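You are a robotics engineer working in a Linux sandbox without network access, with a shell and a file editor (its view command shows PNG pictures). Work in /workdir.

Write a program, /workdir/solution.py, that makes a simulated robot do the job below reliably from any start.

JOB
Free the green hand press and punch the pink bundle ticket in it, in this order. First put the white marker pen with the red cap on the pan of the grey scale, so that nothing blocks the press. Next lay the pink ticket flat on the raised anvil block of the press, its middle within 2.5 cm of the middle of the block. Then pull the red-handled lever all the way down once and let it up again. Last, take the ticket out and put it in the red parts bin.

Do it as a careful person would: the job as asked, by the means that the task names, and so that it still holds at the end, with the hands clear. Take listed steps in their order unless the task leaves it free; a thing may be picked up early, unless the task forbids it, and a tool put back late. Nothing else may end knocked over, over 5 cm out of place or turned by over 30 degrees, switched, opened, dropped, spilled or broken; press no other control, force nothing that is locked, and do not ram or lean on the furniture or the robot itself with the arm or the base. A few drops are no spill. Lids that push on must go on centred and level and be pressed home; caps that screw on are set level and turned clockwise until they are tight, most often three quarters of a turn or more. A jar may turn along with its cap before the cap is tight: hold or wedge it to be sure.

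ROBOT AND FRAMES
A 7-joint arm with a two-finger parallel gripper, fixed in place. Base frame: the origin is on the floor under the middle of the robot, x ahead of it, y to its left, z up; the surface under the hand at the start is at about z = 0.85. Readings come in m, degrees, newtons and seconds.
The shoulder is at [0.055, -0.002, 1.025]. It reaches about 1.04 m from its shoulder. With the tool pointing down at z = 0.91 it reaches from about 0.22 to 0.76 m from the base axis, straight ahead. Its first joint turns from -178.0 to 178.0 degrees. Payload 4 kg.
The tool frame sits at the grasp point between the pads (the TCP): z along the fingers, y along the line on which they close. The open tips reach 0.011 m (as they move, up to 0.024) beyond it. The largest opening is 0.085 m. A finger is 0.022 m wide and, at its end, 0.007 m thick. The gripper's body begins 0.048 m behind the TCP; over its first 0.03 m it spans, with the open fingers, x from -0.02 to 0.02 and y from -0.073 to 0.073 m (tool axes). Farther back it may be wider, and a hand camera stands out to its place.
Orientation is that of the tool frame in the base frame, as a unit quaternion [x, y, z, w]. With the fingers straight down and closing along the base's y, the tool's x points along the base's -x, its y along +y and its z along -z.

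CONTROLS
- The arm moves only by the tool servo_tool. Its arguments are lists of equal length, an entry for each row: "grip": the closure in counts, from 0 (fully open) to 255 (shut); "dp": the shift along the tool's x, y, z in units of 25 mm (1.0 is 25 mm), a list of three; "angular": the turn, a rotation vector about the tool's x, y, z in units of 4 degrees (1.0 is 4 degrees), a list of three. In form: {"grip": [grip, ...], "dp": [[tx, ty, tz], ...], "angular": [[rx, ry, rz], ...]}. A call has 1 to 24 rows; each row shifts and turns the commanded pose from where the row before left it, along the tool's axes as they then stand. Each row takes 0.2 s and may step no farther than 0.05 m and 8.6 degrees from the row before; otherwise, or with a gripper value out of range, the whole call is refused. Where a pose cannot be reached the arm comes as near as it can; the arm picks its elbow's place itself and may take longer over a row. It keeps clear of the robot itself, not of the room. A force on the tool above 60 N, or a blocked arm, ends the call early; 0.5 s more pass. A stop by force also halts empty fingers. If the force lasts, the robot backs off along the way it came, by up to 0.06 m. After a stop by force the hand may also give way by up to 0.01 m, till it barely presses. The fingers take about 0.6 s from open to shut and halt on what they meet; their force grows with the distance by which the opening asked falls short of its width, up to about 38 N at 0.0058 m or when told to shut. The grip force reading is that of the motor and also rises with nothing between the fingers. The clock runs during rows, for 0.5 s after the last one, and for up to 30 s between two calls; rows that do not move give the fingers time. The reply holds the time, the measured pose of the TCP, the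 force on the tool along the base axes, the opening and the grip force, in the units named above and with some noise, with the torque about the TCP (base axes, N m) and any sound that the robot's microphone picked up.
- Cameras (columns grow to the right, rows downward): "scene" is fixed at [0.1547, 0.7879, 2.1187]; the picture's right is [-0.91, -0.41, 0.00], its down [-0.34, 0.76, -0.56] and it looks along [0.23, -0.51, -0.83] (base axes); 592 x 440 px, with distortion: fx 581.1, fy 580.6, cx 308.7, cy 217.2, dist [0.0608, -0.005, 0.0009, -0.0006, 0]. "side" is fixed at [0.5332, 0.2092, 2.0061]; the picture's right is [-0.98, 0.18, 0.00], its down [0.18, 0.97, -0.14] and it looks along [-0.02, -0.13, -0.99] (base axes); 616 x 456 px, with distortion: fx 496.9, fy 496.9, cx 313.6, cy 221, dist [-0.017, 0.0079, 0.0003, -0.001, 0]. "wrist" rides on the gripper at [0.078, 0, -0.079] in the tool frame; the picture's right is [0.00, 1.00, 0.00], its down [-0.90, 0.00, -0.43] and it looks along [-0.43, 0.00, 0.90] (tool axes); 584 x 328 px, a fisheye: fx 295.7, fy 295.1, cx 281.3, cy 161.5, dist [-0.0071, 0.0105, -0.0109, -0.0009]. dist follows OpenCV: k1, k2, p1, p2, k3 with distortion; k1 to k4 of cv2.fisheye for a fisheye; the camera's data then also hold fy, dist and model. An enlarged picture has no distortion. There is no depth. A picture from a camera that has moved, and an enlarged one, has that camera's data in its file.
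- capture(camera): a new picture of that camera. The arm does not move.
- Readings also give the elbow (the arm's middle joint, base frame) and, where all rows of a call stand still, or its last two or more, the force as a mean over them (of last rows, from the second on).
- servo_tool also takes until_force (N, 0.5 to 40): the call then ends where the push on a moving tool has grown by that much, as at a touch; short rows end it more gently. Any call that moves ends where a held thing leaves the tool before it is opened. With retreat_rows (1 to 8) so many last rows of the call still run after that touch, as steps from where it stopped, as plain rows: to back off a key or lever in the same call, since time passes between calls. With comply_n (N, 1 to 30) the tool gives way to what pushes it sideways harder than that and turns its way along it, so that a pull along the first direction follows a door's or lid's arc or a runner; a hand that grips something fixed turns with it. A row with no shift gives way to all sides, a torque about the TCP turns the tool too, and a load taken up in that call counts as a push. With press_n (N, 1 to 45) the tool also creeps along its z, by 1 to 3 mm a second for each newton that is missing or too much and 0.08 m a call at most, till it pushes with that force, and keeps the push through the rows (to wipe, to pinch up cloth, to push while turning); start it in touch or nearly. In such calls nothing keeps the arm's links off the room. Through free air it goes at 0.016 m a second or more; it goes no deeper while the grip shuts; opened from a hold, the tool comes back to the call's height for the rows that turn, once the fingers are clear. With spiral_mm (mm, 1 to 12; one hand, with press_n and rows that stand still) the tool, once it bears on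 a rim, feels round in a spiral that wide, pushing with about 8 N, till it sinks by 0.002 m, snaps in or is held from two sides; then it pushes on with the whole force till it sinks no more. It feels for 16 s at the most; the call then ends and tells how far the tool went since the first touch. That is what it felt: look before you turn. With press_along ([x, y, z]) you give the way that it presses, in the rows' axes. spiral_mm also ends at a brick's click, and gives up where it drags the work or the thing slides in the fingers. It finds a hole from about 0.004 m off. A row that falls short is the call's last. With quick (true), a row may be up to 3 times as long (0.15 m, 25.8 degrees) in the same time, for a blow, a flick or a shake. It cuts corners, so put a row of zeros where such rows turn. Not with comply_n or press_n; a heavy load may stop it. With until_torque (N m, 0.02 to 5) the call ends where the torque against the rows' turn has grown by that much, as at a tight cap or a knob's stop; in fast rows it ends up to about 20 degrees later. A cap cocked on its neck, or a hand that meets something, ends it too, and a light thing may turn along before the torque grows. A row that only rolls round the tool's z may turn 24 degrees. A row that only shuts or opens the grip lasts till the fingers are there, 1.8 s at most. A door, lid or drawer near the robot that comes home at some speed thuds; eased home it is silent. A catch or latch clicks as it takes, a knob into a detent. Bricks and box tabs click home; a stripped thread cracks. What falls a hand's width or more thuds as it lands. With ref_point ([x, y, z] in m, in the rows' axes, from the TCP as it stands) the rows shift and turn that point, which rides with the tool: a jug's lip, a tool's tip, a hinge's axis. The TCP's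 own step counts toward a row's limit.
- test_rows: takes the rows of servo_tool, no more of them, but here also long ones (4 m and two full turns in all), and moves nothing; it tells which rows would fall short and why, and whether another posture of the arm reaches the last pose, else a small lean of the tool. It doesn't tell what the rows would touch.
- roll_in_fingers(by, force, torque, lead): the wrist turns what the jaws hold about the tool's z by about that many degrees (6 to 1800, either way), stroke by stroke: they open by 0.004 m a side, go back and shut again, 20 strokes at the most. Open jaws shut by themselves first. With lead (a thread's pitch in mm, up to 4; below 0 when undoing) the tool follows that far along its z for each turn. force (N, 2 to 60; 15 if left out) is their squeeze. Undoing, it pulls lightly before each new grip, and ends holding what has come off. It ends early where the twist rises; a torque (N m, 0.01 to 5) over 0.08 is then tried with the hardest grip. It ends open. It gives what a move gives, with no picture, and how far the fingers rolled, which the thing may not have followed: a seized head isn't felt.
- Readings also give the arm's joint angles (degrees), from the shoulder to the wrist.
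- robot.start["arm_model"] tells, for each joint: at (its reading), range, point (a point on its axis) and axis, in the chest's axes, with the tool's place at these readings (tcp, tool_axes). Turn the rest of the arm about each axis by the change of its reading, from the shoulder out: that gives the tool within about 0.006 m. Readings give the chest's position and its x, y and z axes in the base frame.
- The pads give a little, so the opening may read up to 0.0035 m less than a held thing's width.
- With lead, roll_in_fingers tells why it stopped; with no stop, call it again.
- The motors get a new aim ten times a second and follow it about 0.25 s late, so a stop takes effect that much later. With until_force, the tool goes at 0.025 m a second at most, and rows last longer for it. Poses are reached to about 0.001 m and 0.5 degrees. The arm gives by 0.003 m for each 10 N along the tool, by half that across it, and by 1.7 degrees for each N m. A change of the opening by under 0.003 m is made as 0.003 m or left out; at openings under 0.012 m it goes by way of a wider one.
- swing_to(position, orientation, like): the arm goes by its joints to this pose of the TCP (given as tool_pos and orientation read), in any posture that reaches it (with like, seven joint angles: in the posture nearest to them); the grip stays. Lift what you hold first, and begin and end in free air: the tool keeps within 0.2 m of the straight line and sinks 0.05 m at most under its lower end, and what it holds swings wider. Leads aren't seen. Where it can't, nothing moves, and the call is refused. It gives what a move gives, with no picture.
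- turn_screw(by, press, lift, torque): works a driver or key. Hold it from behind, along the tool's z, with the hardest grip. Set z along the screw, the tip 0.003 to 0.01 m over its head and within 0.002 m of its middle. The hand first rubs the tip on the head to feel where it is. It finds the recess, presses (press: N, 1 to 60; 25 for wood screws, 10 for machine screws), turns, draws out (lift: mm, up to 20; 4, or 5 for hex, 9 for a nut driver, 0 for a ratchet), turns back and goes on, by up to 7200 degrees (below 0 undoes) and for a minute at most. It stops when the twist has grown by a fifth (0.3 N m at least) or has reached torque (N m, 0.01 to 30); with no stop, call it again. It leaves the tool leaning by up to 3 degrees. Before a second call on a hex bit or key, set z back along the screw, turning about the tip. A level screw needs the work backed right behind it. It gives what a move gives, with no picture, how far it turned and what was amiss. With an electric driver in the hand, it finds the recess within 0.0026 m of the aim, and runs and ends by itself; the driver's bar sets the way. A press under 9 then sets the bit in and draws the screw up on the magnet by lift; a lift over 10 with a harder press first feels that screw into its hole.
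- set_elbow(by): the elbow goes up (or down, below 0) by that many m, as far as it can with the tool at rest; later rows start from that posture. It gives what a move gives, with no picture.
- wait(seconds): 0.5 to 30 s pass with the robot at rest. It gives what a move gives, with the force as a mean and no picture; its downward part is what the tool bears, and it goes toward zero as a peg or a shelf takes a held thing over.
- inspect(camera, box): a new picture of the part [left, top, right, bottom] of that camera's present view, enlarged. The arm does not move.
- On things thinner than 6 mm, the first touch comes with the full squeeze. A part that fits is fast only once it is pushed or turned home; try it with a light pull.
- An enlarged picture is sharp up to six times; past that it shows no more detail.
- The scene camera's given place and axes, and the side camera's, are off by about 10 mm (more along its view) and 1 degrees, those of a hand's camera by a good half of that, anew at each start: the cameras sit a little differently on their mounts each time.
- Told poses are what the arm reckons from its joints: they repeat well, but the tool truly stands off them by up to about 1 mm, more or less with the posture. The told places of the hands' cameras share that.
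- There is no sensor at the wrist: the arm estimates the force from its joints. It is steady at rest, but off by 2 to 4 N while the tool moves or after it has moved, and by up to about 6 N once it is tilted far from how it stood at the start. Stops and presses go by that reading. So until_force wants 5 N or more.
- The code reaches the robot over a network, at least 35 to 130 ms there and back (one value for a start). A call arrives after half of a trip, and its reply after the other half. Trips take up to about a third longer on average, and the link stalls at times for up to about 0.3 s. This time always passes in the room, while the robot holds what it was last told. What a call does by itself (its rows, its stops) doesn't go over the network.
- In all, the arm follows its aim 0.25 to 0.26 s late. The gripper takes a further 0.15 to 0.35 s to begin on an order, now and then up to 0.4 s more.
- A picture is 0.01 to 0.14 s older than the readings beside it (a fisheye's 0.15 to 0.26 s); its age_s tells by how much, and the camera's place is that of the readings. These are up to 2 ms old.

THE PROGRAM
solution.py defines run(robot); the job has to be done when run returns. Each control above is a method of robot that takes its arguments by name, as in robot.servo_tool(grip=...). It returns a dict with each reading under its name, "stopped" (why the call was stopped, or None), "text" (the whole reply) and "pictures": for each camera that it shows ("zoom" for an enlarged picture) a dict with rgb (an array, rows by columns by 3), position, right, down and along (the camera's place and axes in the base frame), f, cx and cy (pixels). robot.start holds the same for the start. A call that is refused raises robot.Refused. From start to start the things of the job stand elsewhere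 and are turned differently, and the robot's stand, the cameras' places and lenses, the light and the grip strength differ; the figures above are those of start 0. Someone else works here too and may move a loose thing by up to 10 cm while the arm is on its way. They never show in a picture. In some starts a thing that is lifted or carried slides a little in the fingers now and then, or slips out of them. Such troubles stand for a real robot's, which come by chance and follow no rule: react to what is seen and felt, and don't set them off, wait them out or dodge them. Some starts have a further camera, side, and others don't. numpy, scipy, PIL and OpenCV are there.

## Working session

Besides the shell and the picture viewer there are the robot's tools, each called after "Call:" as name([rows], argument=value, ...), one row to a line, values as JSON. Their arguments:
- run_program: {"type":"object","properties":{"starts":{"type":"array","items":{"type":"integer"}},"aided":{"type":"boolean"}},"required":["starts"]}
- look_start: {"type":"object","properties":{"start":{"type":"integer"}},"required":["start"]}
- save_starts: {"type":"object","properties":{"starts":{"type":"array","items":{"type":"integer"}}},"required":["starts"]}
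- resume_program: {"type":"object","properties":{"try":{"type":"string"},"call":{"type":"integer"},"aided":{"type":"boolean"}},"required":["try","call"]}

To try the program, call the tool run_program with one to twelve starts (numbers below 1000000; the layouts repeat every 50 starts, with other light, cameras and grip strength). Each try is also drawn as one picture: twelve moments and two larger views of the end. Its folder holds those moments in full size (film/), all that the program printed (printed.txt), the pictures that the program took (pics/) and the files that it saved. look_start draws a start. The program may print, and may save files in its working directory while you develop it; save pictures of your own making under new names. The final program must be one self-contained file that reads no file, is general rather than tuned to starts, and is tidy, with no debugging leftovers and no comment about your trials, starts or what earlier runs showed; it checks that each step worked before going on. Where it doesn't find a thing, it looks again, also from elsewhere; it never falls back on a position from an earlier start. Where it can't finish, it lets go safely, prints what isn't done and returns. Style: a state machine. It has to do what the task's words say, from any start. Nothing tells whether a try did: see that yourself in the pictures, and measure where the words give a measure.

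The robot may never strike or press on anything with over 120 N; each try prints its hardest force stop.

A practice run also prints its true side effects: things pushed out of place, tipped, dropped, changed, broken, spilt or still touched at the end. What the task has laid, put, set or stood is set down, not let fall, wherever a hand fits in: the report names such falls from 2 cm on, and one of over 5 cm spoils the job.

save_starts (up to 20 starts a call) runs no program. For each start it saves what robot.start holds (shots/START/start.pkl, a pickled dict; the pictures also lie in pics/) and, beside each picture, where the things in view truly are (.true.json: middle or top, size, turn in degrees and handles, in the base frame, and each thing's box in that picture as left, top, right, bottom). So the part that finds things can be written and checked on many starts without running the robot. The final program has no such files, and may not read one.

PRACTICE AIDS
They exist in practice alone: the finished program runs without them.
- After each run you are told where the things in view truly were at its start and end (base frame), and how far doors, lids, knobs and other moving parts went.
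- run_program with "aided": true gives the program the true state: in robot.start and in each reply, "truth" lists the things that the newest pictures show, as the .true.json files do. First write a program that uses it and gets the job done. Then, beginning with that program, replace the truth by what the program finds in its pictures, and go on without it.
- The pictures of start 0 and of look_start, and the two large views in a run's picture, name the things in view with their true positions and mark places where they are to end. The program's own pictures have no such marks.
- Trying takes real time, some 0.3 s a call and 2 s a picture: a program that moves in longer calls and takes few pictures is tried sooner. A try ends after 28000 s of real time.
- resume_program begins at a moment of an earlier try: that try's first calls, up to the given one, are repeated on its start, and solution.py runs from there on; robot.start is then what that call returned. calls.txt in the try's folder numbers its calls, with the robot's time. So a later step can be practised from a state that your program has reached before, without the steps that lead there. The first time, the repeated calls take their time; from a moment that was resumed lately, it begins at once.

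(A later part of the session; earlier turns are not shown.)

Call:
run_program(starts=[0,1,5,9,12,21,27,38])

```text
start 0: the program ran to its end; ended at 824 s after 558 calls; force stops 0; side effects: none; picture: runs/030_start0/film.png
truly, at the start (base frame, m): marker pen middle [0.573, 0.329, 0.907], turned 1.0 degrees; bench scale pan top [0.444, -0.03, 0.868], turned -90.0 degrees; bundle ticket middle [0.318, 0.396, 0.851], turned 90.0 degrees; snap press anvil top [0.591, 0.33, 0.89], turned -90.0 degrees; snap press lever middle [0.582, 0.33, 1.046], turned to -55.0 degrees (shut -55.0, open 0.0); packed bin middle [0.663, -0.08, 0.912], turned 90.0 degrees; bench scale tare button middle [0.34, -0.085, 0.869], slid to -0.0 (shut 0.0, open 0.002); bench scale middle [0.426, -0.03, 0.859], turned -90.0 degrees; leather tab middle [0.426, 0.17, 0.852], turned -90.0 degrees; zero key middle [0.612, 0.106, 0.897], slid to -0.0 (shut 0.0, open 0.005); poly bag middle [0.399, -0.29, 0.85], its own corners [[0.326, -0.24, 0.85], [0.326, -0.34, 0.851], [0.466, -0.34, 0.85], [0.466, -0.24, 0.85]], 100% lying open; count key middle [0.612, 0.149, 0.897], slid to -0.0 (shut 0.0, open 0.005); tally counter middle [0.606, 0.13, 0.871], turned -90.0 degrees; sealer arm middle [0.606, -0.336, 0.985], turned to -16.0 degrees (shut -16.0, open 0.0)
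truly, at the end (base frame, m): marker pen middle [0.442, -0.027, 0.877], turned -45.0 degrees; bench scale pan top [0.444, -0.03, 0.868], turned -90.0 degrees; bundle ticket middle [0.661, -0.108, 0.855], turned 2.0 degrees; snap press anvil top [0.591, 0.33, 0.89], turned -90.0 degrees; snap press lever middle [0.582, 0.33, 1.046], turned to -55.0 degrees (shut -55.0, open 0.0); packed bin middle [0.663, -0.081, 0.913], turned 90.0 degrees; bench scale middle [0.426, -0.03, 0.859], turned -90.0 degrees; bench scale tare button middle [0.34, -0.085, 0.869], slid to -0.0 (shut 0.0, open 0.002); zero key middle [0.613, 0.105, 0.897], slid to -0.0 (shut 0.0, open 0.005); leather tab middle [0.426, 0.17, 0.852], turned -90.0 degrees; count key middle [0.61, 0.148, 0.897], slid to -0.0 (shut 0.0, open 0.005); tally counter middle [0.606, 0.129, 0.871], turned -86.0 degrees; poly bag middle [0.399, -0.29, 0.85], its own corners [[0.326, -0.24, 0.85], [0.326, -0.34, 0.851], [0.466, -0.34, 0.85], [0.466, -0.24, 0.85]], 100% lying open; sealer arm middle [0.606, -0.336, 0.985], turned to -16.0 degrees (shut -16.0, open 0.0)
truly, parts that move: snap press lever turns from -55 (shut) to 0 (open) degrees: -55 at the start, -55 to 0 on the way, -55 at the end; bench scale tare button slides from 0 (shut) to 2 (open) mm: -0 at the start, -0 to -0 on the way, -0 at the end; zero key slides from 0 (shut) to 5 (open) mm: -0 at the start, -0 to -0 on the way, -0 at the end; count key slides from 0 (shut) to 5 (open) mm: -0 at the start, -0 to -0 on the way, -0 at the end; sealer arm turns from -16 (shut) to 0 (open) degrees: -16 at the start, -16 to -16 on the way, -16 at the end; second left drawer unit drawer slides from 0 (shut) to 475 (open) mm: 0 at the start, 0 to 0 on the way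, 0 at the end; third left drawer unit drawer slides from 0 (shut) to 475 (open) mm: -0 at the start, -0 to -0 on the way, -0 at the end
BIN_TICKET: deliberate
SLIDE_TICKET: the ticket does not slide to the edge

start 1: the program ran to its end; ended at 631 s after 416 calls; force stops 0; side effects: none; picture: runs/030_start1/film.png
truly, at the start (base frame, m): marker pen middle [0.523, 0.379, 0.907], turned 1.0 degrees; bench scale pan top [0.394, 0.02, 0.868], turned -90.0 degrees; bundle ticket middle [0.299, 0.308, 0.851], turned 90.0 degrees; snap press anvil top [0.541, 0.38, 0.89], turned -90.0 degrees; snap press lever middle [0.532, 0.38, 1.046], turned to -55.0 degrees (shut -55.0, open 0.0); packed bin middle [0.613, -0.03, 0.912], turned 90.0 degrees; bench scale middle [0.376, 0.02, 0.859], turned -90.0 degrees; bench scale tare button middle [0.29, -0.035, 0.869], slid to -0.0 (shut 0.0, open 0.002); zero key middle [0.562, 0.156, 0.897], slid to -0.0 (shut 0.0, open 0.005); sealer arm middle [0.556, -0.286, 0.985], turned to -16.0 degrees (shut -16.0, open 0.0); poly bag middle [0.349, -0.24, 0.85], its own corners [[0.276, -0.19, 0.85], [0.276, -0.29, 0.851], [0.416, -0.29, 0.85], [0.416, -0.19, 0.85]], 100% lying open; leather tab middle [0.376, 0.22, 0.852], turned -90.0 degrees; count key middle [0.562, 0.199, 0.897], slid to -0.0 (shut 0.0, open 0.005); tally counter middle [0.556, 0.18, 0.871], turned -90.0 degrees; bag sealer middle [0.556, -0.32, 0.9], turned -90.0 degrees
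truly, at the end (base frame, m): marker pen middle [0.395, 0.018, 0.877], turned -45.0 degrees; bench scale pan top [0.394, 0.02, 0.868], turned -90.0 degrees; bundle ticket middle [0.616, -0.003, 0.855], turned 178.0 degrees; snap press anvil top [0.541, 0.38, 0.89], turned -90.0 degrees; snap press lever middle [0.532, 0.38, 1.046], turned to -55.0 degrees (shut -55.0, open 0.0); packed bin middle [0.613, -0.03, 0.913], turned 90.0 degrees; bench scale middle [0.376, 0.02, 0.859], turned -90.0 degrees; bench scale tare button middle [0.29, -0.035, 0.869], slid to -0.0 (shut 0.0, open 0.002); zero key middle [0.565, 0.156, 0.897], slid to -0.0 (shut 0.0, open 0.005); leather tab middle [0.376, 0.228, 0.852], turned -89.0 degrees; count key middle [0.567, 0.199, 0.897], slid to -0.0 (shut 0.0, open 0.005); tally counter middle [0.56, 0.18, 0.871], turned -92.0 degrees; poly bag middle [0.349, -0.24, 0.85], its own corners [[0.276, -0.19, 0.85], [0.276, -0.29, 0.851], [0.416, -0.29, 0.85], [0.416, -0.19, 0.85]], 100% lying open; sealer arm middle [0.556, -0.286, 0.985], turned to -16.0 degrees (shut -16.0, open 0.0); bag sealer middle [0.556, -0.32, 0.9], turned -90.0 degrees
truly, parts that move: snap press lever turns from -55 (shut) to 0 (open) degrees: -55 at the start, -55 to 0 on the way, -55 at the end; bench scale tare button slides from 0 (shut) to 2 (open) mm: -0 at the start, -0 to -0 on the way, -0 at the end; zero key slides from 0 (shut) to 5 (open) mm: -0 at the start, -0 to -0 on the way, -0 at the end; sealer arm turns from -16 (shut) to 0 (open) degrees: -16 at the start, -16 to -16 on the way, -16 at the end; count key slides from 0 (shut) to 5 (open) mm: -0 at the start, -0 to -0 on the way, -0 at the end
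BIN_TICKET: deliberate

start 5: the program ran to its end; ended at 2365 s after 1774 calls; force stops 0; side effects: none; picture: runs/030_start5/film.png
truly, at the start (base frame, m): marker pen middle [0.523, 0.329, 0.907], turned 1.0 degrees; bench scale pan top [0.394, -0.03, 0.868], turned -90.0 degrees; bundle ticket middle [0.394, 0.349, 0.851], turned 90.0 degrees; snap press anvil top [0.541, 0.33, 0.89], turned -90.0 degrees; snap press lever middle [0.532, 0.33, 1.046], turned to -55.0 degrees (shut -55.0, open 0.0); packed bin middle [0.65, -0.107, 0.912], turned 89.0 degrees; bench scale middle [0.376, -0.03, 0.859], turned -90.0 degrees; bench scale tare button middle [0.29, -0.085, 0.869], slid to -0.0 (shut 0.0, open 0.002); zero key middle [0.562, 0.106, 0.897], slid to -0.0 (shut 0.0, open 0.005); leather tab middle [0.376, 0.17, 0.852], turned -90.0 degrees; count key middle [0.562, 0.149, 0.897], slid to -0.0 (shut 0.0, open 0.005); tally counter middle [0.556, 0.13, 0.871], turned -90.0 degrees; poly bag middle [0.349, -0.29, 0.85], its own corners [[0.276, -0.24, 0.85], [0.276, -0.34, 0.851], [0.416, -0.34, 0.85], [0.416, -0.24, 0.85]], 100% lying open; sealer arm middle [0.556, -0.336, 0.985], turned to -16.0 degrees (shut -16.0, open 0.0); top left drawer unit drawer middle [0.463, 0.099, 0.729], slid to 0.0 (shut 0.0, open 0.475)
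truly, at the end (base frame, m): marker pen middle [0.396, -0.026, 0.877], turned -134.0 degrees; bench scale pan top [0.394, -0.03, 0.868], turned -90.0 degrees; bundle ticket middle [0.654, -0.137, 0.855], turned 179.0 degrees; snap press anvil top [0.541, 0.33, 0.89], turned -90.0 degrees; snap press lever middle [0.532, 0.33, 1.046], turned to -55.0 degrees (shut -55.0, open 0.0); packed bin middle [0.65, -0.107, 0.913], turned 89.0 degrees; bench scale middle [0.376, -0.03, 0.859], turned -90.0 degrees; bench scale tare button middle [0.29, -0.085, 0.869], slid to -0.0 (shut 0.0, open 0.002); zero key middle [0.562, 0.106, 0.897], slid to -0.0 (shut 0.0, open 0.005); leather tab middle [0.376, 0.17, 0.852], turned -90.0 degrees; count key middle [0.562, 0.149, 0.897], slid to -0.0 (shut 0.0, open 0.005); tally counter middle [0.556, 0.13, 0.871], turned -90.0 degrees; poly bag middle [0.349, -0.29, 0.85], its own corners [[0.276, -0.24, 0.85], [0.276, -0.34, 0.851], [0.416, -0.34, 0.85], [0.416, -0.24, 0.85]], 100% lying open; sealer arm middle [0.556, -0.336, 0.985], turned to -16.0 degrees (shut -16.0, open 0.0); top left drawer unit drawer middle [0.463, 0.099, 0.729], slid to 0.0 (shut 0.0, open 0.475)
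truly, parts that move: snap press lever turns from -55 (shut) to 0 (open) degrees: -55 at the start, -55 to -0 on the way, -55 at the end; bench scale tare button slides from 0 (shut) to 2 (open) mm: -0 at the start, -0 to -0 on the way, -0 at the end; zero key slides from 0 (shut) to 5 (open) mm: -0 at the start, -0 to -0 on the way, -0 at the end; count key slides from 0 (shut) to 5 (open) mm: -0 at the start, -0 to -0 on the way, -0 at the end; sealer arm turns from -16 (shut) to 0 (open) degrees: -16 at the start, -16 to -16 on the way, -16 at the end; top left drawer unit drawer slides from 0 (shut) to 475 (open) mm: 0 at the start, 0 to 0 on the way, 0 at the end; second left drawer unit drawer slides from 0 (shut) to 475 (open) mm: 0 at the start, 0 to 0 on the way, 0 at the end; third left drawer unit drawer slides from 0 (shut) to 475 (open) mm: -0 at the start, -0 to -0 on the way, -0 at the end
BIN_TICKET: deliberate
SLIDE_TICKET: the ticket does not slide to the edge
SLIDE_TICKET: the ticket does not slide to the edge
SLIDE_TICKET: the ticket does not slide to the edge
SLIDE_TICKET: the ticket does not slide to the edge

start 9: the program ran to its end; ended at 516 s after 318 calls; force stops 1, the hardest at 60 N; side effects: none; picture: runs/030_start9/film.png
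truly, at the start (base frame, m): marker pen middle [0.573, 0.429, 0.907], turned 1.0 degrees; bench scale pan top [0.444, 0.07, 0.868], turned -90.0 degrees; bundle ticket middle [0.332, 0.325, 0.851], turned 90.0 degrees; snap press anvil top [0.591, 0.43, 0.89], turned -90.0 degrees; snap press lever middle [0.582, 0.43, 1.046], turned to -55.0 degrees (shut -55.0, open 0.0); packed bin middle [0.663, 0.02, 0.912], turned 90.0 degrees; bench scale middle [0.426, 0.07, 0.859], turned -90.0 degrees; sealer arm middle [0.606, -0.236, 0.985], turned to -16.0 degrees (shut -16.0, open 0.0); bench scale tare button middle [0.34, 0.015, 0.869], slid to -0.0 (shut 0.0, open 0.002); zero key middle [0.612, 0.206, 0.897], slid to -0.0 (shut 0.0, open 0.005); poly bag middle [0.399, -0.19, 0.85], its own corners [[0.326, -0.14, 0.85], [0.326, -0.24, 0.851], [0.466, -0.24, 0.85], [0.466, -0.14, 0.85]], 100% lying open; count key middle [0.612, 0.249, 0.897], slid to -0.0 (shut 0.0, open 0.005); tally counter middle [0.606, 0.23, 0.871], turned -90.0 degrees; bag sealer middle [0.606, -0.27, 0.9], turned -90.0 degrees; leather tab middle [0.426, 0.27, 0.852], turned -90.0 degrees; poly bag middle [0.399, -0.315, 0.85], its own corners [[0.326, -0.265, 0.85], [0.326, -0.365, 0.851], [0.466, -0.365, 0.85], [0.466, -0.265, 0.85]], 100% lying open
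truly, at the end (base frame, m): marker pen middle [0.444, 0.07, 0.878], turned -45.0 degrees; bench scale pan top [0.444, 0.07, 0.868], turned -90.0 degrees; bundle ticket middle [0.669, 0.05, 0.855], turned 180.0 degrees; snap press anvil top [0.591, 0.43, 0.89], turned -90.0 degrees; snap press lever middle [0.582, 0.43, 1.046], turned to -55.0 degrees (shut -55.0, open 0.0); packed bin middle [0.663, 0.02, 0.913], turned 90.0 degrees; bench scale middle [0.426, 0.07, 0.859], turned -90.0 degrees; bench scale tare button middle [0.34, 0.015, 0.869], slid to -0.0 (shut 0.0, open 0.002); zero key middle [0.616, 0.206, 0.897], slid to -0.0 (shut 0.0, open 0.005); leather tab middle [0.429, 0.272, 0.852], turned -94.0 degrees; count key middle [0.619, 0.249, 0.897], slid to -0.0 (shut 0.0, open 0.005); tally counter middle [0.611, 0.23, 0.871], turned -94.0 degrees; poly bag middle [0.399, -0.19, 0.85], its own corners [[0.326, -0.14, 0.85], [0.326, -0.24, 0.851], [0.466, -0.24, 0.85], [0.466, -0.14, 0.85]], 100% lying open; sealer arm middle [0.606, -0.236, 0.985], turned to -16.0 degrees (shut -16.0, open 0.0); top left drawer unit drawer middle [0.513, 0.199, 0.729], slid to 0.0 (shut 0.0, open 0.475)
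truly, parts that move: snap press lever turns from -55 (shut) to 0 (open) degrees: -55 at the start, -55 to 0 on the way, -55 at the end; sealer arm turns from -16 (shut) to 0 (open) degrees: -16 at the start, -16 to -16 on the way, -16 at the end; bench scale tare button slides from 0 (shut) to 2 (open) mm: -0 at the start, -0 to -0 on the way, -0 at the end; zero key slides from 0 (shut) to 5 (open) mm: -0 at the start, -0 to -0 on the way, -0 at the end; count key slides from 0 (shut) to 5 (open) mm: -0 at the start, -0 to -0 on the way, -0 at the end; top left drawer unit drawer slides from 0 (shut) to 475 (open) mm: 0 at the start, 0 to 0 on the way, 0 at the end; second left drawer unit drawer slides from 0 (shut) to 475 (open) mm: 0 at the start, 0 to 0 on the way, 0 at the end; third left drawer unit drawer slides from 0 (shut) to 475 (open) mm: -0 at the start, -0 to -0 on the way, -0 at the end
BIN_TICKET: deliberate

start 12: the program ran to its end; ended at 634 s after 384 calls; force stops 0; side effects: none; picture: runs/030_start12/film.png
truly, at the start (base frame, m): marker pen middle [0.573, 0.379, 0.907], turned 1.0 degrees; bench scale pan top [0.444, 0.02, 0.868], turned -90.0 degrees; bundle ticket middle [0.343, 0.218, 0.851], turned 90.0 degrees; snap press anvil top [0.591, 0.38, 0.89], turned -90.0 degrees; snap press lever middle [0.582, 0.38, 1.046], turned to -55.0 degrees (shut -55.0, open 0.0); packed bin middle [0.663, -0.03, 0.912], turned 90.0 degrees; bench scale tare button middle [0.34, -0.035, 0.869], slid to -0.0 (shut 0.0, open 0.002); bench scale middle [0.426, 0.02, 0.859], turned -90.0 degrees; poly bag middle [0.399, -0.24, 0.85], its own corners [[0.326, -0.19, 0.85], [0.326, -0.29, 0.851], [0.466, -0.29, 0.85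], [0.466, -0.19, 0.85]], 100% lying open; sealer arm middle [0.606, -0.286, 0.985], turned to -16.0 degrees (shut -16.0, open 0.0); leather tab middle [0.426, 0.22, 0.852], turned -90.0 degrees; zero key middle [0.612, 0.156, 0.897], slid to -0.0 (shut 0.0, open 0.005); count key middle [0.612, 0.199, 0.897], slid to -0.0 (shut 0.0, open 0.005); tally counter middle [0.606, 0.18, 0.871], turned -90.0 degrees; poly bag middle [0.399, -0.365, 0.85], its own corners [[0.326, -0.315, 0.85], [0.326, -0.415, 0.851], [0.466, -0.415, 0.85], [0.466, -0.315, 0.85]], 100% lying open; bag sealer middle [0.606, -0.32, 0.9], turned -90.0 degrees
truly, at the end (base frame, m): marker pen middle [0.443, 0.017, 0.876], turned -44.0 degrees; bench scale pan top [0.444, 0.02, 0.868], turned -90.0 degrees; bundle ticket middle [0.776, 0.387, 0.851], turned -124.0 degrees; snap press anvil top [0.591, 0.38, 0.89], turned -90.0 degrees; snap press lever middle [0.582, 0.38, 1.046], turned to -55.0 degrees (shut -55.0, open 0.0); packed bin middle [0.663, -0.03, 0.913], turned 90.0 degrees; count key middle [0.611, 0.201, 0.897], slid to -0.0 (shut 0.0, open 0.005); zero key middle [0.613, 0.158, 0.897], slid to -0.0 (shut 0.0, open 0.005); parts scoop middle [0.786, 0.16, 0.871], turned -90.0 degrees; tally counter middle [0.606, 0.182, 0.871], turned -88.0 degrees; leather tab middle [0.426, 0.22, 0.852], turned -90.0 degrees; top left drawer unit drawer middle [0.513, 0.149, 0.729], slid to 0.0 (shut 0.0, open 0.475)
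truly, parts that move: snap press lever turns from -55 (shut) to 0 (open) degrees: -55 at the start, -55 to -0 on the way, -55 at the end; bench scale tare button slides from 0 (shut) to 2 (open) mm: -0 at the start, -0 to -0 on the way, -0 at the end; sealer arm turns from -16 (shut) to 0 (open) degrees: -16 at the start, -16 to -16 on the way, -16 at the end; zero key slides from 0 (shut) to 5 (open) mm: -0 at the start, -0 to -0 on the way, -0 at the end; count key slides from 0 (shut) to 5 (open) mm: -0 at the start, -0 to -0 on the way, -0 at the end; top left drawer unit drawer slides from 0 (shut) to 475 (open) mm: 0 at the start, 0 to 0 on the way, 0 at the end; second left drawer unit drawer slides from 0 (shut) to 475 (open) mm: 0 at the start, 0 to 0 on the way, 0 at the end
BIN_TICKET: deliberate
SLIDE_TICKET: the hand did not get where it was sent
SLIDE_TICKET: the hand did not get where it was sent
SLIDE_TICKET: the hand did not get where it was sent
SLIDE_TICKET: the hand did not get where it was sent
SLIDE_TICKET: the hand did not get where it was sent
Not done: the ticket is not in the bin

start 21: the program ran to its end; ended at 610 s after 348 calls; force stops 1, the hardest at 60 N; side effects: none; picture: runs/030_start21/film.png
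truly, at the start (base frame, m): marker pen middle [0.573, 0.329, 0.907], turned 1.0 degrees; bench scale pan top [0.444, -0.03, 0.868], turned -90.0 degrees; bundle ticket middle [0.39, 0.314, 0.851], turned 90.0 degrees; snap press anvil top [0.591, 0.33, 0.89], turned -90.0 degrees; snap press lever middle [0.582, 0.33, 1.046], turned to -55.0 degrees (shut -55.0, open 0.0); packed bin middle [0.709, -0.113, 0.912], turned 93.0 degrees; bench scale tare button middle [0.34, -0.085, 0.869], slid to -0.0 (shut 0.0, open 0.002); bench scale middle [0.426, -0.03, 0.859], turned -90.0 degrees; leather tab middle [0.426, 0.17, 0.852], turned -90.0 degrees; zero key middle [0.612, 0.106, 0.897], slid to -0.0 (shut 0.0, open 0.005); poly bag middle [0.399, -0.29, 0.85], its own corners [[0.326, -0.24, 0.85], [0.326, -0.34, 0.851], [0.466, -0.34, 0.85], [0.466, -0.24, 0.85]], 100% lying open; count key middle [0.612, 0.149, 0.897], slid to -0.0 (shut 0.0, open 0.005); tally counter middle [0.606, 0.13, 0.871], turned -90.0 degrees; sealer arm middle [0.606, -0.336, 0.985], turned to -16.0 degrees (shut -16.0, open 0.0)
truly, at the end (base frame, m): marker pen middle [0.445, -0.027, 0.877], turned -134.0 degrees; bench scale pan top [0.444, -0.03, 0.868], turned -90.0 degrees; bundle ticket middle [0.713, -0.137, 0.855], turned -174.0 degrees; snap press anvil top [0.591, 0.33, 0.89], turned -90.0 degrees; snap press lever middle [0.582, 0.33, 1.046], turned to -55.0 degrees (shut -55.0, open 0.0); packed bin middle [0.709, -0.113, 0.913], turned 94.0 degrees; bench scale middle [0.426, -0.03, 0.859], turned -90.0 degrees; bench scale tare button middle [0.34, -0.085, 0.869], slid to -0.0 (shut 0.0, open 0.002); leather tab middle [0.426, 0.17, 0.852], turned -90.0 degrees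; zero key middle [0.618, 0.128, 0.897], slid to -0.0 (shut 0.0, open 0.005); count key middle [0.628, 0.17, 0.897], slid to -0.0 (shut 0.0, open 0.005); tally counter middle [0.618, 0.153, 0.871], turned -104.0 degrees; poly bag middle [0.399, -0.29, 0.85], its own corners [[0.326, -0.24, 0.85], [0.326, -0.34, 0.851], [0.466, -0.34, 0.85], [0.466, -0.24, 0.85]], 100% lying open; sealer arm middle [0.606, -0.336, 0.985], turned to -16.0 degrees (shut -16.0, open 0.0)
truly, parts that move: snap press lever turns from -55 (shut) to 0 (open) degrees: -55 at the start, -55 to 0 on the way, -55 at the end; bench scale tare button slides from 0 (shut) to 2 (open) mm: -0 at the start, -0 to -0 on the way, -0 at the end; zero key slides from 0 (shut) to 5 (open) mm: -0 at the start, -0 to -0 on the way, -0 at the end; count key slides from 0 (shut) to 5 (open) mm: -0 at the start, -0 to -0 on the way, -0 at the end; sealer arm turns from -16 (shut) to 0 (open) degrees: -16 at the start, -16 to -16 on the way, -16 at the end
BIN_TICKET: deliberate

start 27: the program ran to its end; ended at 251 s after 136 calls; force stops 0; side effects: ticket was dropped, not set down; bundle ticket was let fall 29 cm into its place; picture: runs/030_start27/film.png
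truly, at the start (base frame, m): marker pen middle [0.709, -0.102, 0.907], turned -44.0 degrees; bench scale pan top [0.363, -0.264, 0.868], turned -135.0 degrees; bundle ticket middle [0.417, -0.059, 0.851], turned 45.0 degrees; snap press anvil top [0.722, -0.114, 0.89], turned -135.0 degrees; snap press lever middle [0.716, -0.108, 1.046], turned to -55.0 degrees (shut -55.0, open 0.0); packed bin middle [0.482, -0.455, 0.912], turned 45.0 degrees; leather tab middle [0.492, -0.11, 0.852], turned -135.0 degrees; count key middle [0.609, -0.257, 0.897], slid to -0.0 (shut 0.0, open 0.005); tally counter middle [0.591, -0.266, 0.871], turned -135.0 degrees; zero key middle [0.578, -0.287, 0.897], slid to -0.0 (shut 0.0, open 0.005)
truly, at the end (base frame, m): marker pen middle [0.362, -0.26, 0.877], turned -88.0 degrees; bench scale pan top [0.363, -0.264, 0.868], turned -135.0 degrees; bundle ticket middle [0.464, -0.432, 0.855], turned 42.0 degrees; snap press anvil top [0.722, -0.114, 0.89], turned -135.0 degrees; snap press lever middle [0.716, -0.108, 1.046], turned to -55.0 degrees (shut -55.0, open 0.0); packed bin middle [0.482, -0.455, 0.913], turned 45.0 degrees; bench scale middle [0.351, -0.252, 0.859], turned -135.0 degrees; bench scale tare button middle [0.251, -0.23, 0.869], slid to -0.0 (shut 0.0, open 0.002); leather tab middle [0.492, -0.11, 0.852], turned -135.0 degrees; zero key middle [0.578, -0.287, 0.897], slid to -0.0 (shut 0.0, open 0.005); count key middle [0.609, -0.257, 0.897], slid to -0.0 (shut 0.0, open 0.005); tally counter middle [0.591, -0.266, 0.871], turned -135.0 degrees; poly bag middle [0.148, -0.416, 0.85], its own corners [[0.132, -0.33, 0.85], [0.061, -0.4, 0.851], [0.16, -0.499, 0.85], [0.231, -0.428, 0.85]], 100% lying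 open; sealer arm middle [0.262, -0.595, 0.985], turned to -16.0 degrees (shut -16.0, open 0.0)
truly, parts that move: snap press lever turns from -55 (shut) to 0 (open) degrees: -55 at the start, -55 to 0 on the way, -55 at the end; count key slides from 0 (shut) to 5 (open) mm: -0 at the start, -0 to -0 on the way, -0 at the end; zero key slides from 0 (shut) to 5 (open) mm: -0 at the start, -0 to -0 on the way, -0 at the end; bench scale tare button slides from 0 (shut) to 2 (open) mm: -0 at the start, -0 to -0 on the way, -0 at the end; sealer arm turns from -16 (shut) to 0 (open) degrees: -16 at the start, -16 to -16 on the way, -16 at the end
BIN_TICKET: deliberate

start 38: the program ran to its end; ended at 453 s after 251 calls; force stops 0; side effects: ticket was dropped, not set down; bundle ticket was let fall 25 cm into its place; picture: runs/030_start38/film.png
truly, at the start (base frame, m): marker pen middle [0.638, -0.173, 0.907], turned -44.0 degrees; bench scale pan top [0.293, -0.335, 0.868], turned -135.0 degrees; bundle ticket middle [0.439, 0.018, 0.851], turned 45.0 degrees; snap press anvil top [0.651, -0.185, 0.89], turned -135.0 degrees; snap press lever middle [0.645, -0.178, 1.046], turned to -55.0 degrees (shut -55.0, open 0.0); packed bin middle [0.367, -0.695, 0.912], turned 140.0 degrees; leather tab middle [0.421, -0.181, 0.852], turned -135.0 degrees; bench scale middle [0.28, -0.322, 0.859], turned -135.0 degrees; count key middle [0.538, -0.327, 0.897], slid to -0.0 (shut 0.0, open 0.005)
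truly, at the end (base frame, m): marker pen middle [0.297, -0.334, 0.877], turned 180.0 degrees; bench scale pan top [0.293, -0.335, 0.868], turned -135.0 degrees; bundle ticket middle [0.331, -0.604, 0.887], turned 49.0 degrees; snap press anvil top [0.651, -0.185, 0.89], turned -135.0 degrees; snap press lever middle [0.645, -0.178, 1.046], turned to -55.0 degrees (shut -55.0, open 0.0); packed bin middle [0.367, -0.695, 0.913], turned 140.0 degrees; sealer arm middle [0.191, -0.666, 0.985], turned to -16.0 degrees (shut -16.0, open 0.0); poly bag middle [0.077, -0.487, 0.85], its own corners [[0.061, -0.4, 0.85], [-0.01, -0.471, 0.851], [0.089, -0.57, 0.85], [0.16, -0.499, 0.85]], 100% lying open; bag sealer middle [0.167, -0.69, 0.9], turned -135.0 degrees; poly bag middle [-0.011, -0.575, 0.85], its own corners [[-0.028, -0.489, 0.85], [-0.098, -0.559, 0.851], [0.001, -0.658, 0.85], [0.072, -0.587, 0.85]], 100% lying open; bench scale tare button middle [0.18, -0.301, 0.869], slid to -0.0 (shut 0.0, open 0.002); bench scale middle [0.28, -0.322, 0.859], turned -135.0 degrees; rubber stamp middle [-0.088, -0.832, 0.889], turned -135.0 degrees; bag sealer cord middle [0.211, -0.918, 0.878]; ink pad middle [0.025, -0.916, 0.858], turned -135.0 degrees
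truly, parts that move: snap press lever turns from -55 (shut) to 0 (open) degrees: -55 at the start, -55 to 0 on the way, -55 at the end; count key slides from 0 (shut) to 5 (open) mm: -0 at the start, -0 to -0 on the way, -0 at the end; zero key slides from 0 (shut) to 5 (open) mm: -0 at the start, -0 to -0 on the way, -0 at the end; bench scale tare button slides from 0 (shut) to 2 (open) mm: -0 at the start, -0 to -0 on the way, -0 at the end; sealer arm turns from -16 (shut) to 0 (open) degrees: -16 at the start, -16 to -16 on the way, -16 at the end; top left drawer unit drawer slides from 0 (shut) to 475 (open) mm: 0 at the start, 0 to 0 on the way, 0 at the end; second left drawer unit drawer slides from 0 (shut) to 475 (open) mm: 0 at the start, 0 to 0 on the way, 0 at the end
BIN_TICKET: deliberate
FIND_TICKET: the pictures of the ticket do not agree
FIND_TICKET: the ticket is nowhere to be seen
FIND_TICKET: the ticket is nowhere to be seen
FIND_TICKET: the ticket is nowhere to be seen
FIND_TICKET: the ticket is nowhere to be seen
Not done: the ticket is not in the bin
```

```bash
cd /workdir && python3 dev/rec.py 030 2>&1 | head -150
```

```text
030_start0 bin 71,-412/0 !eliberate drop at [ 1. -277. 302.]; S 11,-296,1/94/0; ! ticket does not slide to the edge; (40 drags); S -146,-72,1/61/0; (5 drags); P -174,98,1/1/0; t 823.9 True
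030_start1 bin 72,-412/0 !iberate drop at [ -99. -236. 301.]; F -116,-257,11/69/14; F -110,-241,7/73/10; F -103,-233,1/84/0; S -94,-232,1/88/0; (25 drags); P -172,101,1/0/0; t 631.1 True
030_start5 bin 104,-440/-1 !liberate drop at [ -1. -279. 302.]; S 16,-294,1/104/0; ! ticket does not slide to the edge; (40 drags); S 101,-280,1/146/0; ! ticket does not slide to the edge; (40 drags); S 118,-86,1/144/0; ! ticket does not slide to the edge; ...3...; (40 drags); S -80,-100,1/82/0; (34 drags); P -175,100,1/179/0; t 2364.5 True
030_start9 bin 71,-414/0 !iberate drop at [-110. -225. 302.]; F -107,-224,1/75/0; S -97,-222,1/78/0; (18 drags); P -171,102,1/0/0; t 515.9 True
030_start12 bin 68,-415/0 !liberate drop at [ 11. -287. 302.]; S 21,-295,1/97/0; (12 drags); S 124,-133,1/173/0; (3 drags); S 145,-56,1/165/0; (1 drags); S 153,-45,1/165/0; F 153,-45,1/165/0; ...8...; S 186,4,1/146/0; !hand did not get where it was sent; S 187,4,1/146/0; !hand did not get where it was sent; t 634.1 False
030_start21 bin 118,-444/4 !iberate drop at [ -36. -253. 302.]; F -61,-309,18/101/20; F -47,-282,16/87/17; F -78,-269,14/81/24; F -81,-250,6/79/15; F -74,-234,9/68/12; F -74,-233,5/67/11; S -83,-226,1/64/0; (15 drags); P -174,100,1/0/0; t 609.7 True
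030_start27 bin 66,-413/-0 !liberate drop at [ 82. -335. 302.]; t 251.3 True
030_start38 bin 161,-567/95 !liberate drop at [ 43. -511. 302.]; !ictures of the ticket do not agree; !t the ticket is nowhere to be seen; !t the ticket is nowhere to be seen; !t the ticket is nowhere to be seen; !t the ticket is nowhere to be seen; t 453.1 False
```

```bash
cd /workdir && cat src/40_slide.py && cat src/20_arm.py
```

```text
# ---------------------------------------------------------------- sliding the ticket

# The hand can stand upright within this reach of the shoulder, and this far from tall things.
UPRIGHT_REACH, BERTH = 0.62, 0.115
LEVER_TIP = carry(lever_pose(0), LEVER_LENGTH * X)
TICKET_GYRATION = np.sqrt(np.sum(TICKET_HALF ** 2) / 3)


class SlidePlan:
    """Ways to slide the ticket round obstacles; a place is (x, y, yaw) in the press frame."""

    CELL = np.array([0.005, 0.005, 7.5])
    MOVES = [(x, y, 0) for x in (-1, 0, 1) for y in (-1, 0, 1) if x or y] + [(0, 0, -1), (0, 0, 1)]

    def __init__(self, bench, start, goal, shoulder):
        self.bench, self.goal = bench, np.array(goal)
        low = np.minimum(start, goal)[:2] - 0.16
        high = np.maximum(start, goal)[:2] + 0.16
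        below = np.ceil((self.goal[:2] - low) / self.CELL[:2]).astype(int)
        self.origin = self.goal - self.CELL * (*below, 0)
        self.shape = (*np.ceil((high - self.origin[:2]) / self.CELL[:2]).astype(int), 24)
        places = self.origin + self.CELL * np.moveaxis(np.indices(self.shape), 0, -1)
        self.free = bench.clearance(places)
        toll = (1 + (0.015 / (np.maximum(self.free, 0) + 0.003)) ** 2
                + 4e4 * np.maximum(-self.free, 0) + 300 * (bench.inside(places) < 0.012))
        toll[[0, -1]] = toll[:, [0, -1]] = np.inf
        reach, berth = (np.linalg.norm(places[..., :2] - point[:2], axis=-1)
                        for point in (shoulder, LEVER_TIP))
        leaning = (reach > UPRIGHT_REACH + 0.03) | (berth < BERTH - 0.015)
        self.tolls = {move: toll * (3 + 60 * leaning if move[2] else np.hypot(*move[:2]))
                      for move in self.MOVES}
        cost = np.full(self.shape, np.inf)
        cost[below[0], below[1], 0] = 0
        self.cost = self.spread(cost, self.tolls)

    @staticmethod
    def spread(cost, tolls):
        """Lowers the cost of each place to that of its cheapest way on."""
        before = None
        while not np.array_equal(before, cost):
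            before = cost
            for move, toll in tolls.items():
                cost = np.minimum(cost, np.roll(cost, np.negative(move), (0, 1, 2)) + toll)
        return cost

    def covers(self, place):
        cell = (place - self.origin)[:2] / self.CELL[:2]
        return np.all((cell > 8) & (cell < np.array(self.shape[:2]) - 9))

    def cell_of(self, place):
        return np.round((place - self.origin) / self.CELL).astype(int)

    def cost_at(self, place):
        return self.cost[tuple(self.cell_of(place) % self.shape)]

    def path(self, place, rest=0.0):
        """Places from this one toward the goal, till no more than that cost is left."""
        cell = self.cell_of(place)
        places = [place]
        while self.cost_at(places[-1]) > rest:
            cell = cell + min(self.MOVES, key=lambda move: (
                self.tolls[move][tuple(cell % self.shape)]
                + self.cost[tuple((cell + move) % self.shape)]))
            places.append(self.origin + self.CELL * cell)
        if len(places) == 1:
            places.append(self.origin + self.CELL * cell)
        return np.array(places)

    def next_stop(self, place, rest):
        """The farthest place on the path that one straight, slipping drag can safely aim for."""
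        path = self.path(place, rest)
        narrowest = np.minimum.accumulate(self.bench.clearance(path))
        shares = np.linspace(0.1, 1, 10)
        for index in range(len(path) - 1, 2, -1):
            change = path[index] - place
            distance, angle = np.hypot(*change[:2]), abs(change[2])
            if angle > 24 or distance > (0.05 if angle > 4 else 0.13):
                continue
            free = self.bench.clearance(place + shares[:, None] * change)
            stray = shares * (0.15 * distance + 0.0004 * angle)
            if free.min() > min(narrowest[index], 0.015) - 0.002 and np.all(free > stray - 0.002):
                return path[index]
        return path[min(2, len(path) - 1)]

    def pushes(self, ticket, heights):
        """Pushes on the edge of a ticket that lies on something, which bring it toward the goal.

        Each is (gain, where the fingertips begin, where they end); all is in the press frame.
        """
        bench, place = self.bench, np.array([*ticket[:2, 3], yaw_of(ticket)])
        floors = ndimage.grey_dilation(heights, footprint=np.hypot(*np.ogrid[-7:8, -7:8]) < 7.5)
        sides = [(side, along) for side in (X, -X, Y, -Y) for along in np.linspace(-1, 1, 9)]
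        rim = carry(ticket, [(side + along * np.cross(Z, side)) * (*TICKET_HALF, 0)
                             for side, along in sides])
        outward = unit([ticket[:3, :3] @ side * (1, 1, 0) for side, _ in sides])
        across = np.cross(Z, rim - ticket[:3, 3])
        steppable = np.maximum(bench.read(heights, rim), rim[:, 2]) + 0.004
        shares = np.linspace(0, 1, 12)[:, None]
        toll = np.where((self.free < 0) & np.isfinite(self.cost), 40, np.inf)
        cost = self.spread(self.cost, {move: toll * np.linalg.norm(move) for move in self.MOVES})
        for i, slant, stroke in product(range(len(rim)), (-25, 0, 25), (0.015, 0.03, 0.05, 0.08)):
            heading = turn(Z, slant)[:3, :3] @ -outward[i]
            spin = stroke * across[i] @ heading / (TICKET_GYRATION ** 2 + across[i] @ across[i])
            slide = stroke * heading - spin * across[i]
            after, moves = place + (*slide[:2], np.degrees(spin)), slide + spin * across
            if abs(sides[i][1]) == 1 or abs(spin) > 0.6 or bench.inside(after) < 0.03:
                continue
            start, end = rim[i] + 0.021 * outward[i], rim[i] + (stroke - 0.01) * heading
            floor = bench.read(floors, start + shares * (end - start))
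            ahead = bench.read(heights, rim + shares[..., None] * moves)
            blocked = (np.sum(moves * outward, axis=1) > 0) & (ahead > steppable)
            if floor.max() == floor[0] < max(rim[i, 2], 0) + 0.005 and not blocked.any():
                start[2] = end[2] = max(floor[0] - 0.003, rim[i, 2] - 0.03)
                now, then = (cost[tuple(self.cell_of(p) % self.shape)] for p in (place, after))
                yield now - then, start, end


# ---------------------------------------------------------------- the arm and the room round it

def fingertip(opening):
    """How far the fingertips reach beyond the TCP."""
    return np.sqrt(0.057 ** 2 - (opening / 2 - 0.005) ** 2) - 0.0325


def finger_balls(opening):
    """Balls (x, y, z, radius in the tool frame) that cover the two fingers."""
    bend = np.radians(46 * (1 - opening / FULL_OPENING))
    knuckle = np.array([0.0216 + 0.0315 * np.cos(bend) + 0.0038 * np.sin(bend),
                        0.0315 * np.sin(bend) - 0.0038 * np.cos(bend) - 0.0836])
    tip, half = fingertip(opening), opening / 2
    joint = np.array([half + 0.016, tip - 0.046])
    balls = [(x, half + 0.004, tip - 0.004, 0.004) for x in (-0.007, 0.007)]
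    balls += [(x, half + 0.005, tip - 0.02, 0.005) for x in (-0.007, 0.007)]
    balls += [(0, *place, 0.018) for place in (joint, knuckle, (joint + knuckle) / 2)]
    return np.vstack([balls, np.multiply(balls, (1, -1, 1, 1))])


WRIST_BALLS = np.array([
    (0, 0, -0.085, 0.04), (0, 0, -0.125, 0.04), (0, 0, -0.17, 0.045), (0, 0, -0.22, 0.046),
    (0, 0, -0.27, 0.05), (0, 0, -0.31, 0.06), (0.084, 0, -0.091, 0.022), (0.06, 0, -0.115, 0.012),
    (0.066, -0.025, -0.158, 0.024), (0.066, 0.025, -0.158, 0.024), (-0.052, 0, -0.125, 0.03)])


def hand_balls(opening):
    return np.vstack([finger_balls(opening), WRIST_BALLS])


class Room:
    """What the robot has to keep off: blocks, and what a distance function tells of."""

    def __init__(self, blocks, others=lambda points: np.inf):
        self.blocks = [(inv(pose @ shift(np.mean(block, axis=0))), np.ptp(block, axis=0) / 2)
                       for pose, block in blocks]
        self.others = others

    def clearance(self, centres, radii):
        """Least free distance of each set of balls."""
        least = np.min(self.others(centres) - radii, axis=-1)
        for into, half in self.blocks:
            beyond = np.abs(carry(into, centres)) - half
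            distance = (np.linalg.norm(np.maximum(beyond, 0), axis=-1)
                        + np.minimum(beyond.max(axis=-1), 0))
            least = np.minimum(least, (distance - radii).min(axis=-1))
        return least

    def hand_clearance(self, tools, balls):
        return self.clearance(carry(np.asarray(tools), balls[:, :3]), balls[:, 3])


class Kinematics:
    """The arm's chain; every method takes many postures at once."""

    def __init__(self, start):
        model, chest = start["arm_model"], shift(start["chest position"])
        chest[:3, :3] = np.transpose(start["chest axes"])
        self.zero, self.limits = np.array(model["at"]), np.array(model["range"])
        self.points = carry(chest, model["point"])
        self.axes = unit(model["axis"] @ chest[:3, :3].T)
        self.tool = chest @ frame(model["tcp"], model["tool_axes"][2], model["tool_axes"][0])

    def forward(self, joints):
        """Tool poses, and a point on and the direction of each joint's axis."""
        angles = np.radians(joints - self.zero)
        link = np.tile(np.eye(4), (len(joints), 1, 1))
        points, axes = [], []
        for angle, point, axis in zip(angles.T, self.points, self.axes):
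            points.append(link[:, :3, :3] @ point + link[:, :3, 3])
            axes.append(link[:, :3, :3] @ axis)
            step = np.tile(np.eye(4), (len(joints), 1, 1))
            step[:, :3, :3] = Rotation.from_rotvec(np.outer(angle, axis)).as_matrix()
            step[:, :3, 3] = point - step[:, :3, :3] @ point
            link = link @ step
        return link @ self.tool, np.stack(points, 1), np.stack(axes, 1)

    def solve(self, goals, joints, rounds, centring=0.0):
        """Postures near `joints` that reach the goals, and by how much each one misses."""
        middle, half = self.limits.mean(axis=1), np.ptp(self.limits, axis=1) / 2
        for left in range(rounds, 0, -1):
            tools, points, axes = self.forward(joints)
            spin = Rotation.from_matrix(goals[:, :3, :3] @ tools[:, :3, :3].swapaxes(1, 2))
            error = np.hstack([goals[:, :3, 3] - tools[:, :3, 3], 0.3 * spin.as_rotvec()])
            slopes = np.dstack([np.cross(axes, tools[:, None, :3, 3] - points), 0.3 * axes])
            jacobian = slopes.swapaxes(1, 2)
            inverse = slopes @ np.linalg.inv(jacobian @ slopes + 2e-4 * np.eye(6))
            wish = -centring * (left > 6) * ((joints - middle) / half)[..., None] ** 5
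            change = (wish + inverse @ (error[..., None] - jacobian @ wish))[..., 0]
            change *= 0.4 / np.maximum(0.4, np.abs(change).max(axis=1, keepdims=True))
            joints = np.clip(joints + np.degrees(change), *self.limits.T)
        return joints, np.linalg.norm(error, axis=1)

    def margin(self, joints):
        return np.minimum(joints - self.limits[:, 0], self.limits[:, 1] - joints).min(axis=-1)

    def clearance(self, joints, room, balls=None):
        """Free distance of the upper arm and forearm, and of the hand if its balls are given."""
        tools, points, _ = self.forward(joints)
        shares = np.linspace(0.25, 1, 4)[:, None]
        links = [points[:, None, a] + shares * (points[:, None, b] - points[:, None, a])
                 for a, b in ((1, 3), (3, 5))]
        least = room.clearance(np.hstack(links), 0.06)
        return least if balls is None else np.minimum(least, room.hand_clearance(tools, balls))


class Unreachable(Trouble):
    """The arm cannot get there."""


class Arm:
    """Moves the hand: short ways in rows, long ways by swings along a checked route."""

    def __init__(self, robot):
        self.robot = robot
        self.chain = Kinematics(robot.start)
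        self.shoulder = self.chain.points[1]
        self.random = np.random.default_rng(0)
        self.reading = robot.start
        self.aim = self.pose
        self.opening = min(self.width, FULL_OPENING)
        self.load = None

    @property
    def pose(self):
        pose = shift(self.reading["tool_pos"])
        pose[:3, :3] = Rotation.from_quat(self.reading["orientation"]).as_matrix()
        return pose

    @property
    def joints(self):
        return np.array(self.reading["joint angles"], float)

    @property
    def force(self):
        return np.array(self.reading["wrist_force"], float)

    @property
    def width(self):
        return self.reading["grip_width"]

    def balls(self):
        hand = hand_balls(np.clip(self.width, 0, FULL_OPENING))
        return hand if self.load is None else np.vstack([hand, self.load])

    def _servo(self, poses, openings, **options):
        """Sends one row for each pose; tells whether the rows were cut short."""
        counts = [round(255 * max(0, 1 - opening / FULL_OPENING)) for opening in openings]
        for first in range(0, len(poses), 24):
            part = poses[first:first + 24]
            steps = [inv(a) @ b for a, b in zip([self.aim] + part, part)]
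            self.reading = self.robot.servo_tool(
                grip=counts[first:first + 24],
                dp=[(s[:3, 3] / 0.025).tolist() for s in steps],
                angular=[(Rotation.from_matrix(s[:3, :3]).as_rotvec(degrees=True) / 4).tolist()
                         for s in steps], **options)
            self.aim = self.pose if self.reading["stopped"] else part[-1]
            if self.reading["stopped"]:
                self._mind_load()
                return True
        return False

    def _mind_load(self):
        if self.load is not None and "left the tool" in (self.reading["stopped"] or ""):
            self.load = None
            raise Trouble("what the hand held slipped out of the fingers")

    def follow(self, poses, step=0.03, degrees=7.0, settle=0, **options):
        """Goes along the poses in rows; tells whether something stopped it."""
        rows = [self.aim] * settle + subdivide([self.aim, *poses], step, degrees)
        return self._servo(rows, [self.opening] * len(rows), **options)

    def move(self, pose, step=0.03, slack=0.004):
        """Goes straight through free air, and makes sure that it gets there."""
        for _ in range(3):
            stopped = self.follow([pose], step)
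            distance, angle = gap(self.pose, pose)
            if not stopped and distance < 0.0015 and angle < 1:
                return
            self.aim = self.pose
            if np.linalg.norm(self.force) > 25:
                break
        if distance > slack or angle > 500 * slack:
            raise Trouble("the hand did not get where it was sent")

    def touch(self, pose, force=5.0):
        """Creeps toward the pose; tells whether it met something."""
        return self.follow([pose], step=0.003, until_force=force)

    def grip(self, opening, rows=2):
        """Sets the opening, evenly over that many rows."""
        openings = np.linspace(self.opening, opening, rows + 1)[1:] if rows > 2 else [opening] * 2
        self.opening = opening
        self._servo([self.aim] * len(openings), list(openings))

    def choose(self, routines, room, balls, preferences=0.0, enough=0.02):
        """Picks the best of several hand paths (lists of poses); gives its index and first posture.

        A path is good if the hand and arm stay clear, and the joints off their limits.
        """
        paths = [np.array([r[0]] + subdivide(r, 0.03, 10)) for r in routines]
        free = np.array([room.hand_clearance(path, balls).min() for path in paths])
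        merit = 3 * np.minimum(free, enough) / enough + preferences
        best = [i for i in np.argsort(-merit)[:24] if free[i] > -0.003]
        if not best:
            raise Unreachable("there is no room for the hand")
        seeds = max(20, 300 // len(best))
        owner = np.repeat(best, seeds)
        goals = np.array([paths[i][0] for i in owner])
        joints = self.random.uniform((-30, 10, -50, 50, -130, -90, -150),
                                     (30, 70, 50, 120, 130, 110, 150), (len(owner), 7))
        wrists = carry(goals, [(0, 0, -0.31)])[:, 0]
        joints[:, 0] += np.degrees(np.arctan2(wrists[:, 1], wrists[:, 0]))
        joints[::seeds] = self.joints
        first, miss = self.chain.solve(goals, joints, 32, centring=0.4)
        joints, margin, clear = first, np.inf, np.inf
        for share in np.linspace(0, 1, 9):
            goals = np.array([paths[i][round(share * (len(paths[i]) - 1))] for i in owner])
            joints, error = self.chain.solve(goals, joints, 4)
            miss = np.maximum(miss, error)
            margin = np.minimum(margin, self.chain.margin(joints))
            clear = np.minimum(clear, self.chain.clearance(joints, room))
        score = (merit[owner] + 2 * np.sqrt(np.minimum(margin, 25) / 25)
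                 + 2 * np.minimum(clear, 0.05) / 0.05
                 - np.abs(first - self.joints).max(axis=1) / 250
                 - np.abs(first[:, 2]) / 150 - np.abs(first[:, 4]) / 250)
        score[(miss > 0.001) | (margin < 3) | (clear < 0)] = -np.inf
        pick = np.argmax(score)
        if np.isinf(score[pick]):
            raise Unreachable("the arm does not reach there")
        return owner[pick], first[pick]

    def _route(self, goal, room):
        """Postures to swing through so that the arm keeps clear on its way to `goal`."""
        start, balls = self.joints, self.balls()
        ends = self.chain.clearance(np.array([start, goal]), room, balls) - 0.003

        def passable(a, b, need_a, need_b):
            shares = np.linspace(0, 1, 25)
            ways = a[:, None] + shares[:, None] * (b - a)[:, None]
            turned = shares * np.abs(b - a).max(axis=1, keepdims=True)
            need = np.minimum(need_a + 0.0007 * turned, need_b + 0.0007 * turned[:, ::-1])
            free = self.chain.clearance(ways.reshape(-1, 7), room, balls).reshape(need.shape)
            return (free >= np.minimum(need, 0.045)).all(axis=1)

        if passable(start[None], goal[None], *ends)[0]:
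            return [goal]
        for spread in (0, 12, 20, 30, 45):
            vias = start + self.random.uniform(0, 1, (400, 1)) * (goal - start)
            if spread:
                vias += self.random.normal(0, spread, vias.shape)
                vias[:, 1] -= spread / 2
            else:
                raised = self.chain.forward(vias)[0]
                raised[:, :3, 3] += self.random.uniform((-0.1, -0.1, 0), (0.1, 0.1, 0.2), (400, 3))
                vias = self.chain.solve(raised, vias, 5)[0]
            vias = vias[(self.chain.margin(vias) > 10)
                        & (self.chain.clearance(vias, room, balls) > 0.06)]
            detour = np.linalg.norm(vias - start, axis=1) + np.linalg.norm(vias - goal, axis=1)
            vias = vias[np.argsort(detour)[:120]]
            if not len(vias):
                continue
            outward = passable(np.tile(start, (len(vias), 1)), vias, ends[0], 1)
            onward = passable(vias, np.tile(goal, (len(vias), 1)), 1, ends[1])
            if (outward & onward).any():
                return [vias[outward & onward][0], goal]
            pairs = np.array([(a, b) for a in vias[outward][:8] for b in vias[onward][:8]])
            if len(pairs):
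                linked = pairs[passable(pairs[:, 0], pairs[:, 1], 1, 1)]
                if len(linked):
                    return [*linked[0], goal]
        raise Unreachable("there is no clear way there")

    def travel(self, goal, room):
        """Swings to a posture. Where the arm refuses, rows take it a bit of the way."""
        for _ in range(6):
            for via in self._route(goal, room):
                if not self._swing_toward(via):
                    count = int(np.abs(via - self.joints).max() // 5) + 2
                    way = np.linspace(self.joints, via, count)[1:6]
                    if self.follow(list(self.chain.forward(way)[0])):
                        raise Trouble("the arm was stopped: " + self.reading["stopped"])
                    break
            distance, angle = gap(self.pose, self.chain.forward(goal[None])[0][0])
            if distance < 0.012 and angle < 3:
                return
        raise Unreachable("the arm would not swing there")

    def _swing_toward(self, goal):
        """Goes straight on in the joints, by swings of a length that the arm accepts."""
        start, done = self.joints, 0.0
        piece = 1 / (np.abs(goal - start).max() // 50 + 1)
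        while done < 0.999:
            shares = dict.fromkeys(min(done + size * piece, 1) for size in (1, 0.7, 1.4, 0.4, 0.2))
            done = next((s for s in shares if self._swing(start + s * (goal - start))), None)
            if done is None:
                return False
        return True

    def _swing(self, joints):
        pose = self.chain.forward(joints[None])[0][0]
        try:
            self.reading = self.robot.swing_to(
                position=pose[:3, 3].tolist(), like=joints.tolist(),
                orientation=Rotation.from_matrix(pose[:3, :3]).as_quat().tolist())
        except self.robot.Refused:
            return False
        self.aim = self.pose
        self._mind_load()
        if self.reading["stopped"]:
            raise Trouble("the arm was stopped: " + self.reading["stopped"])
        return True
```

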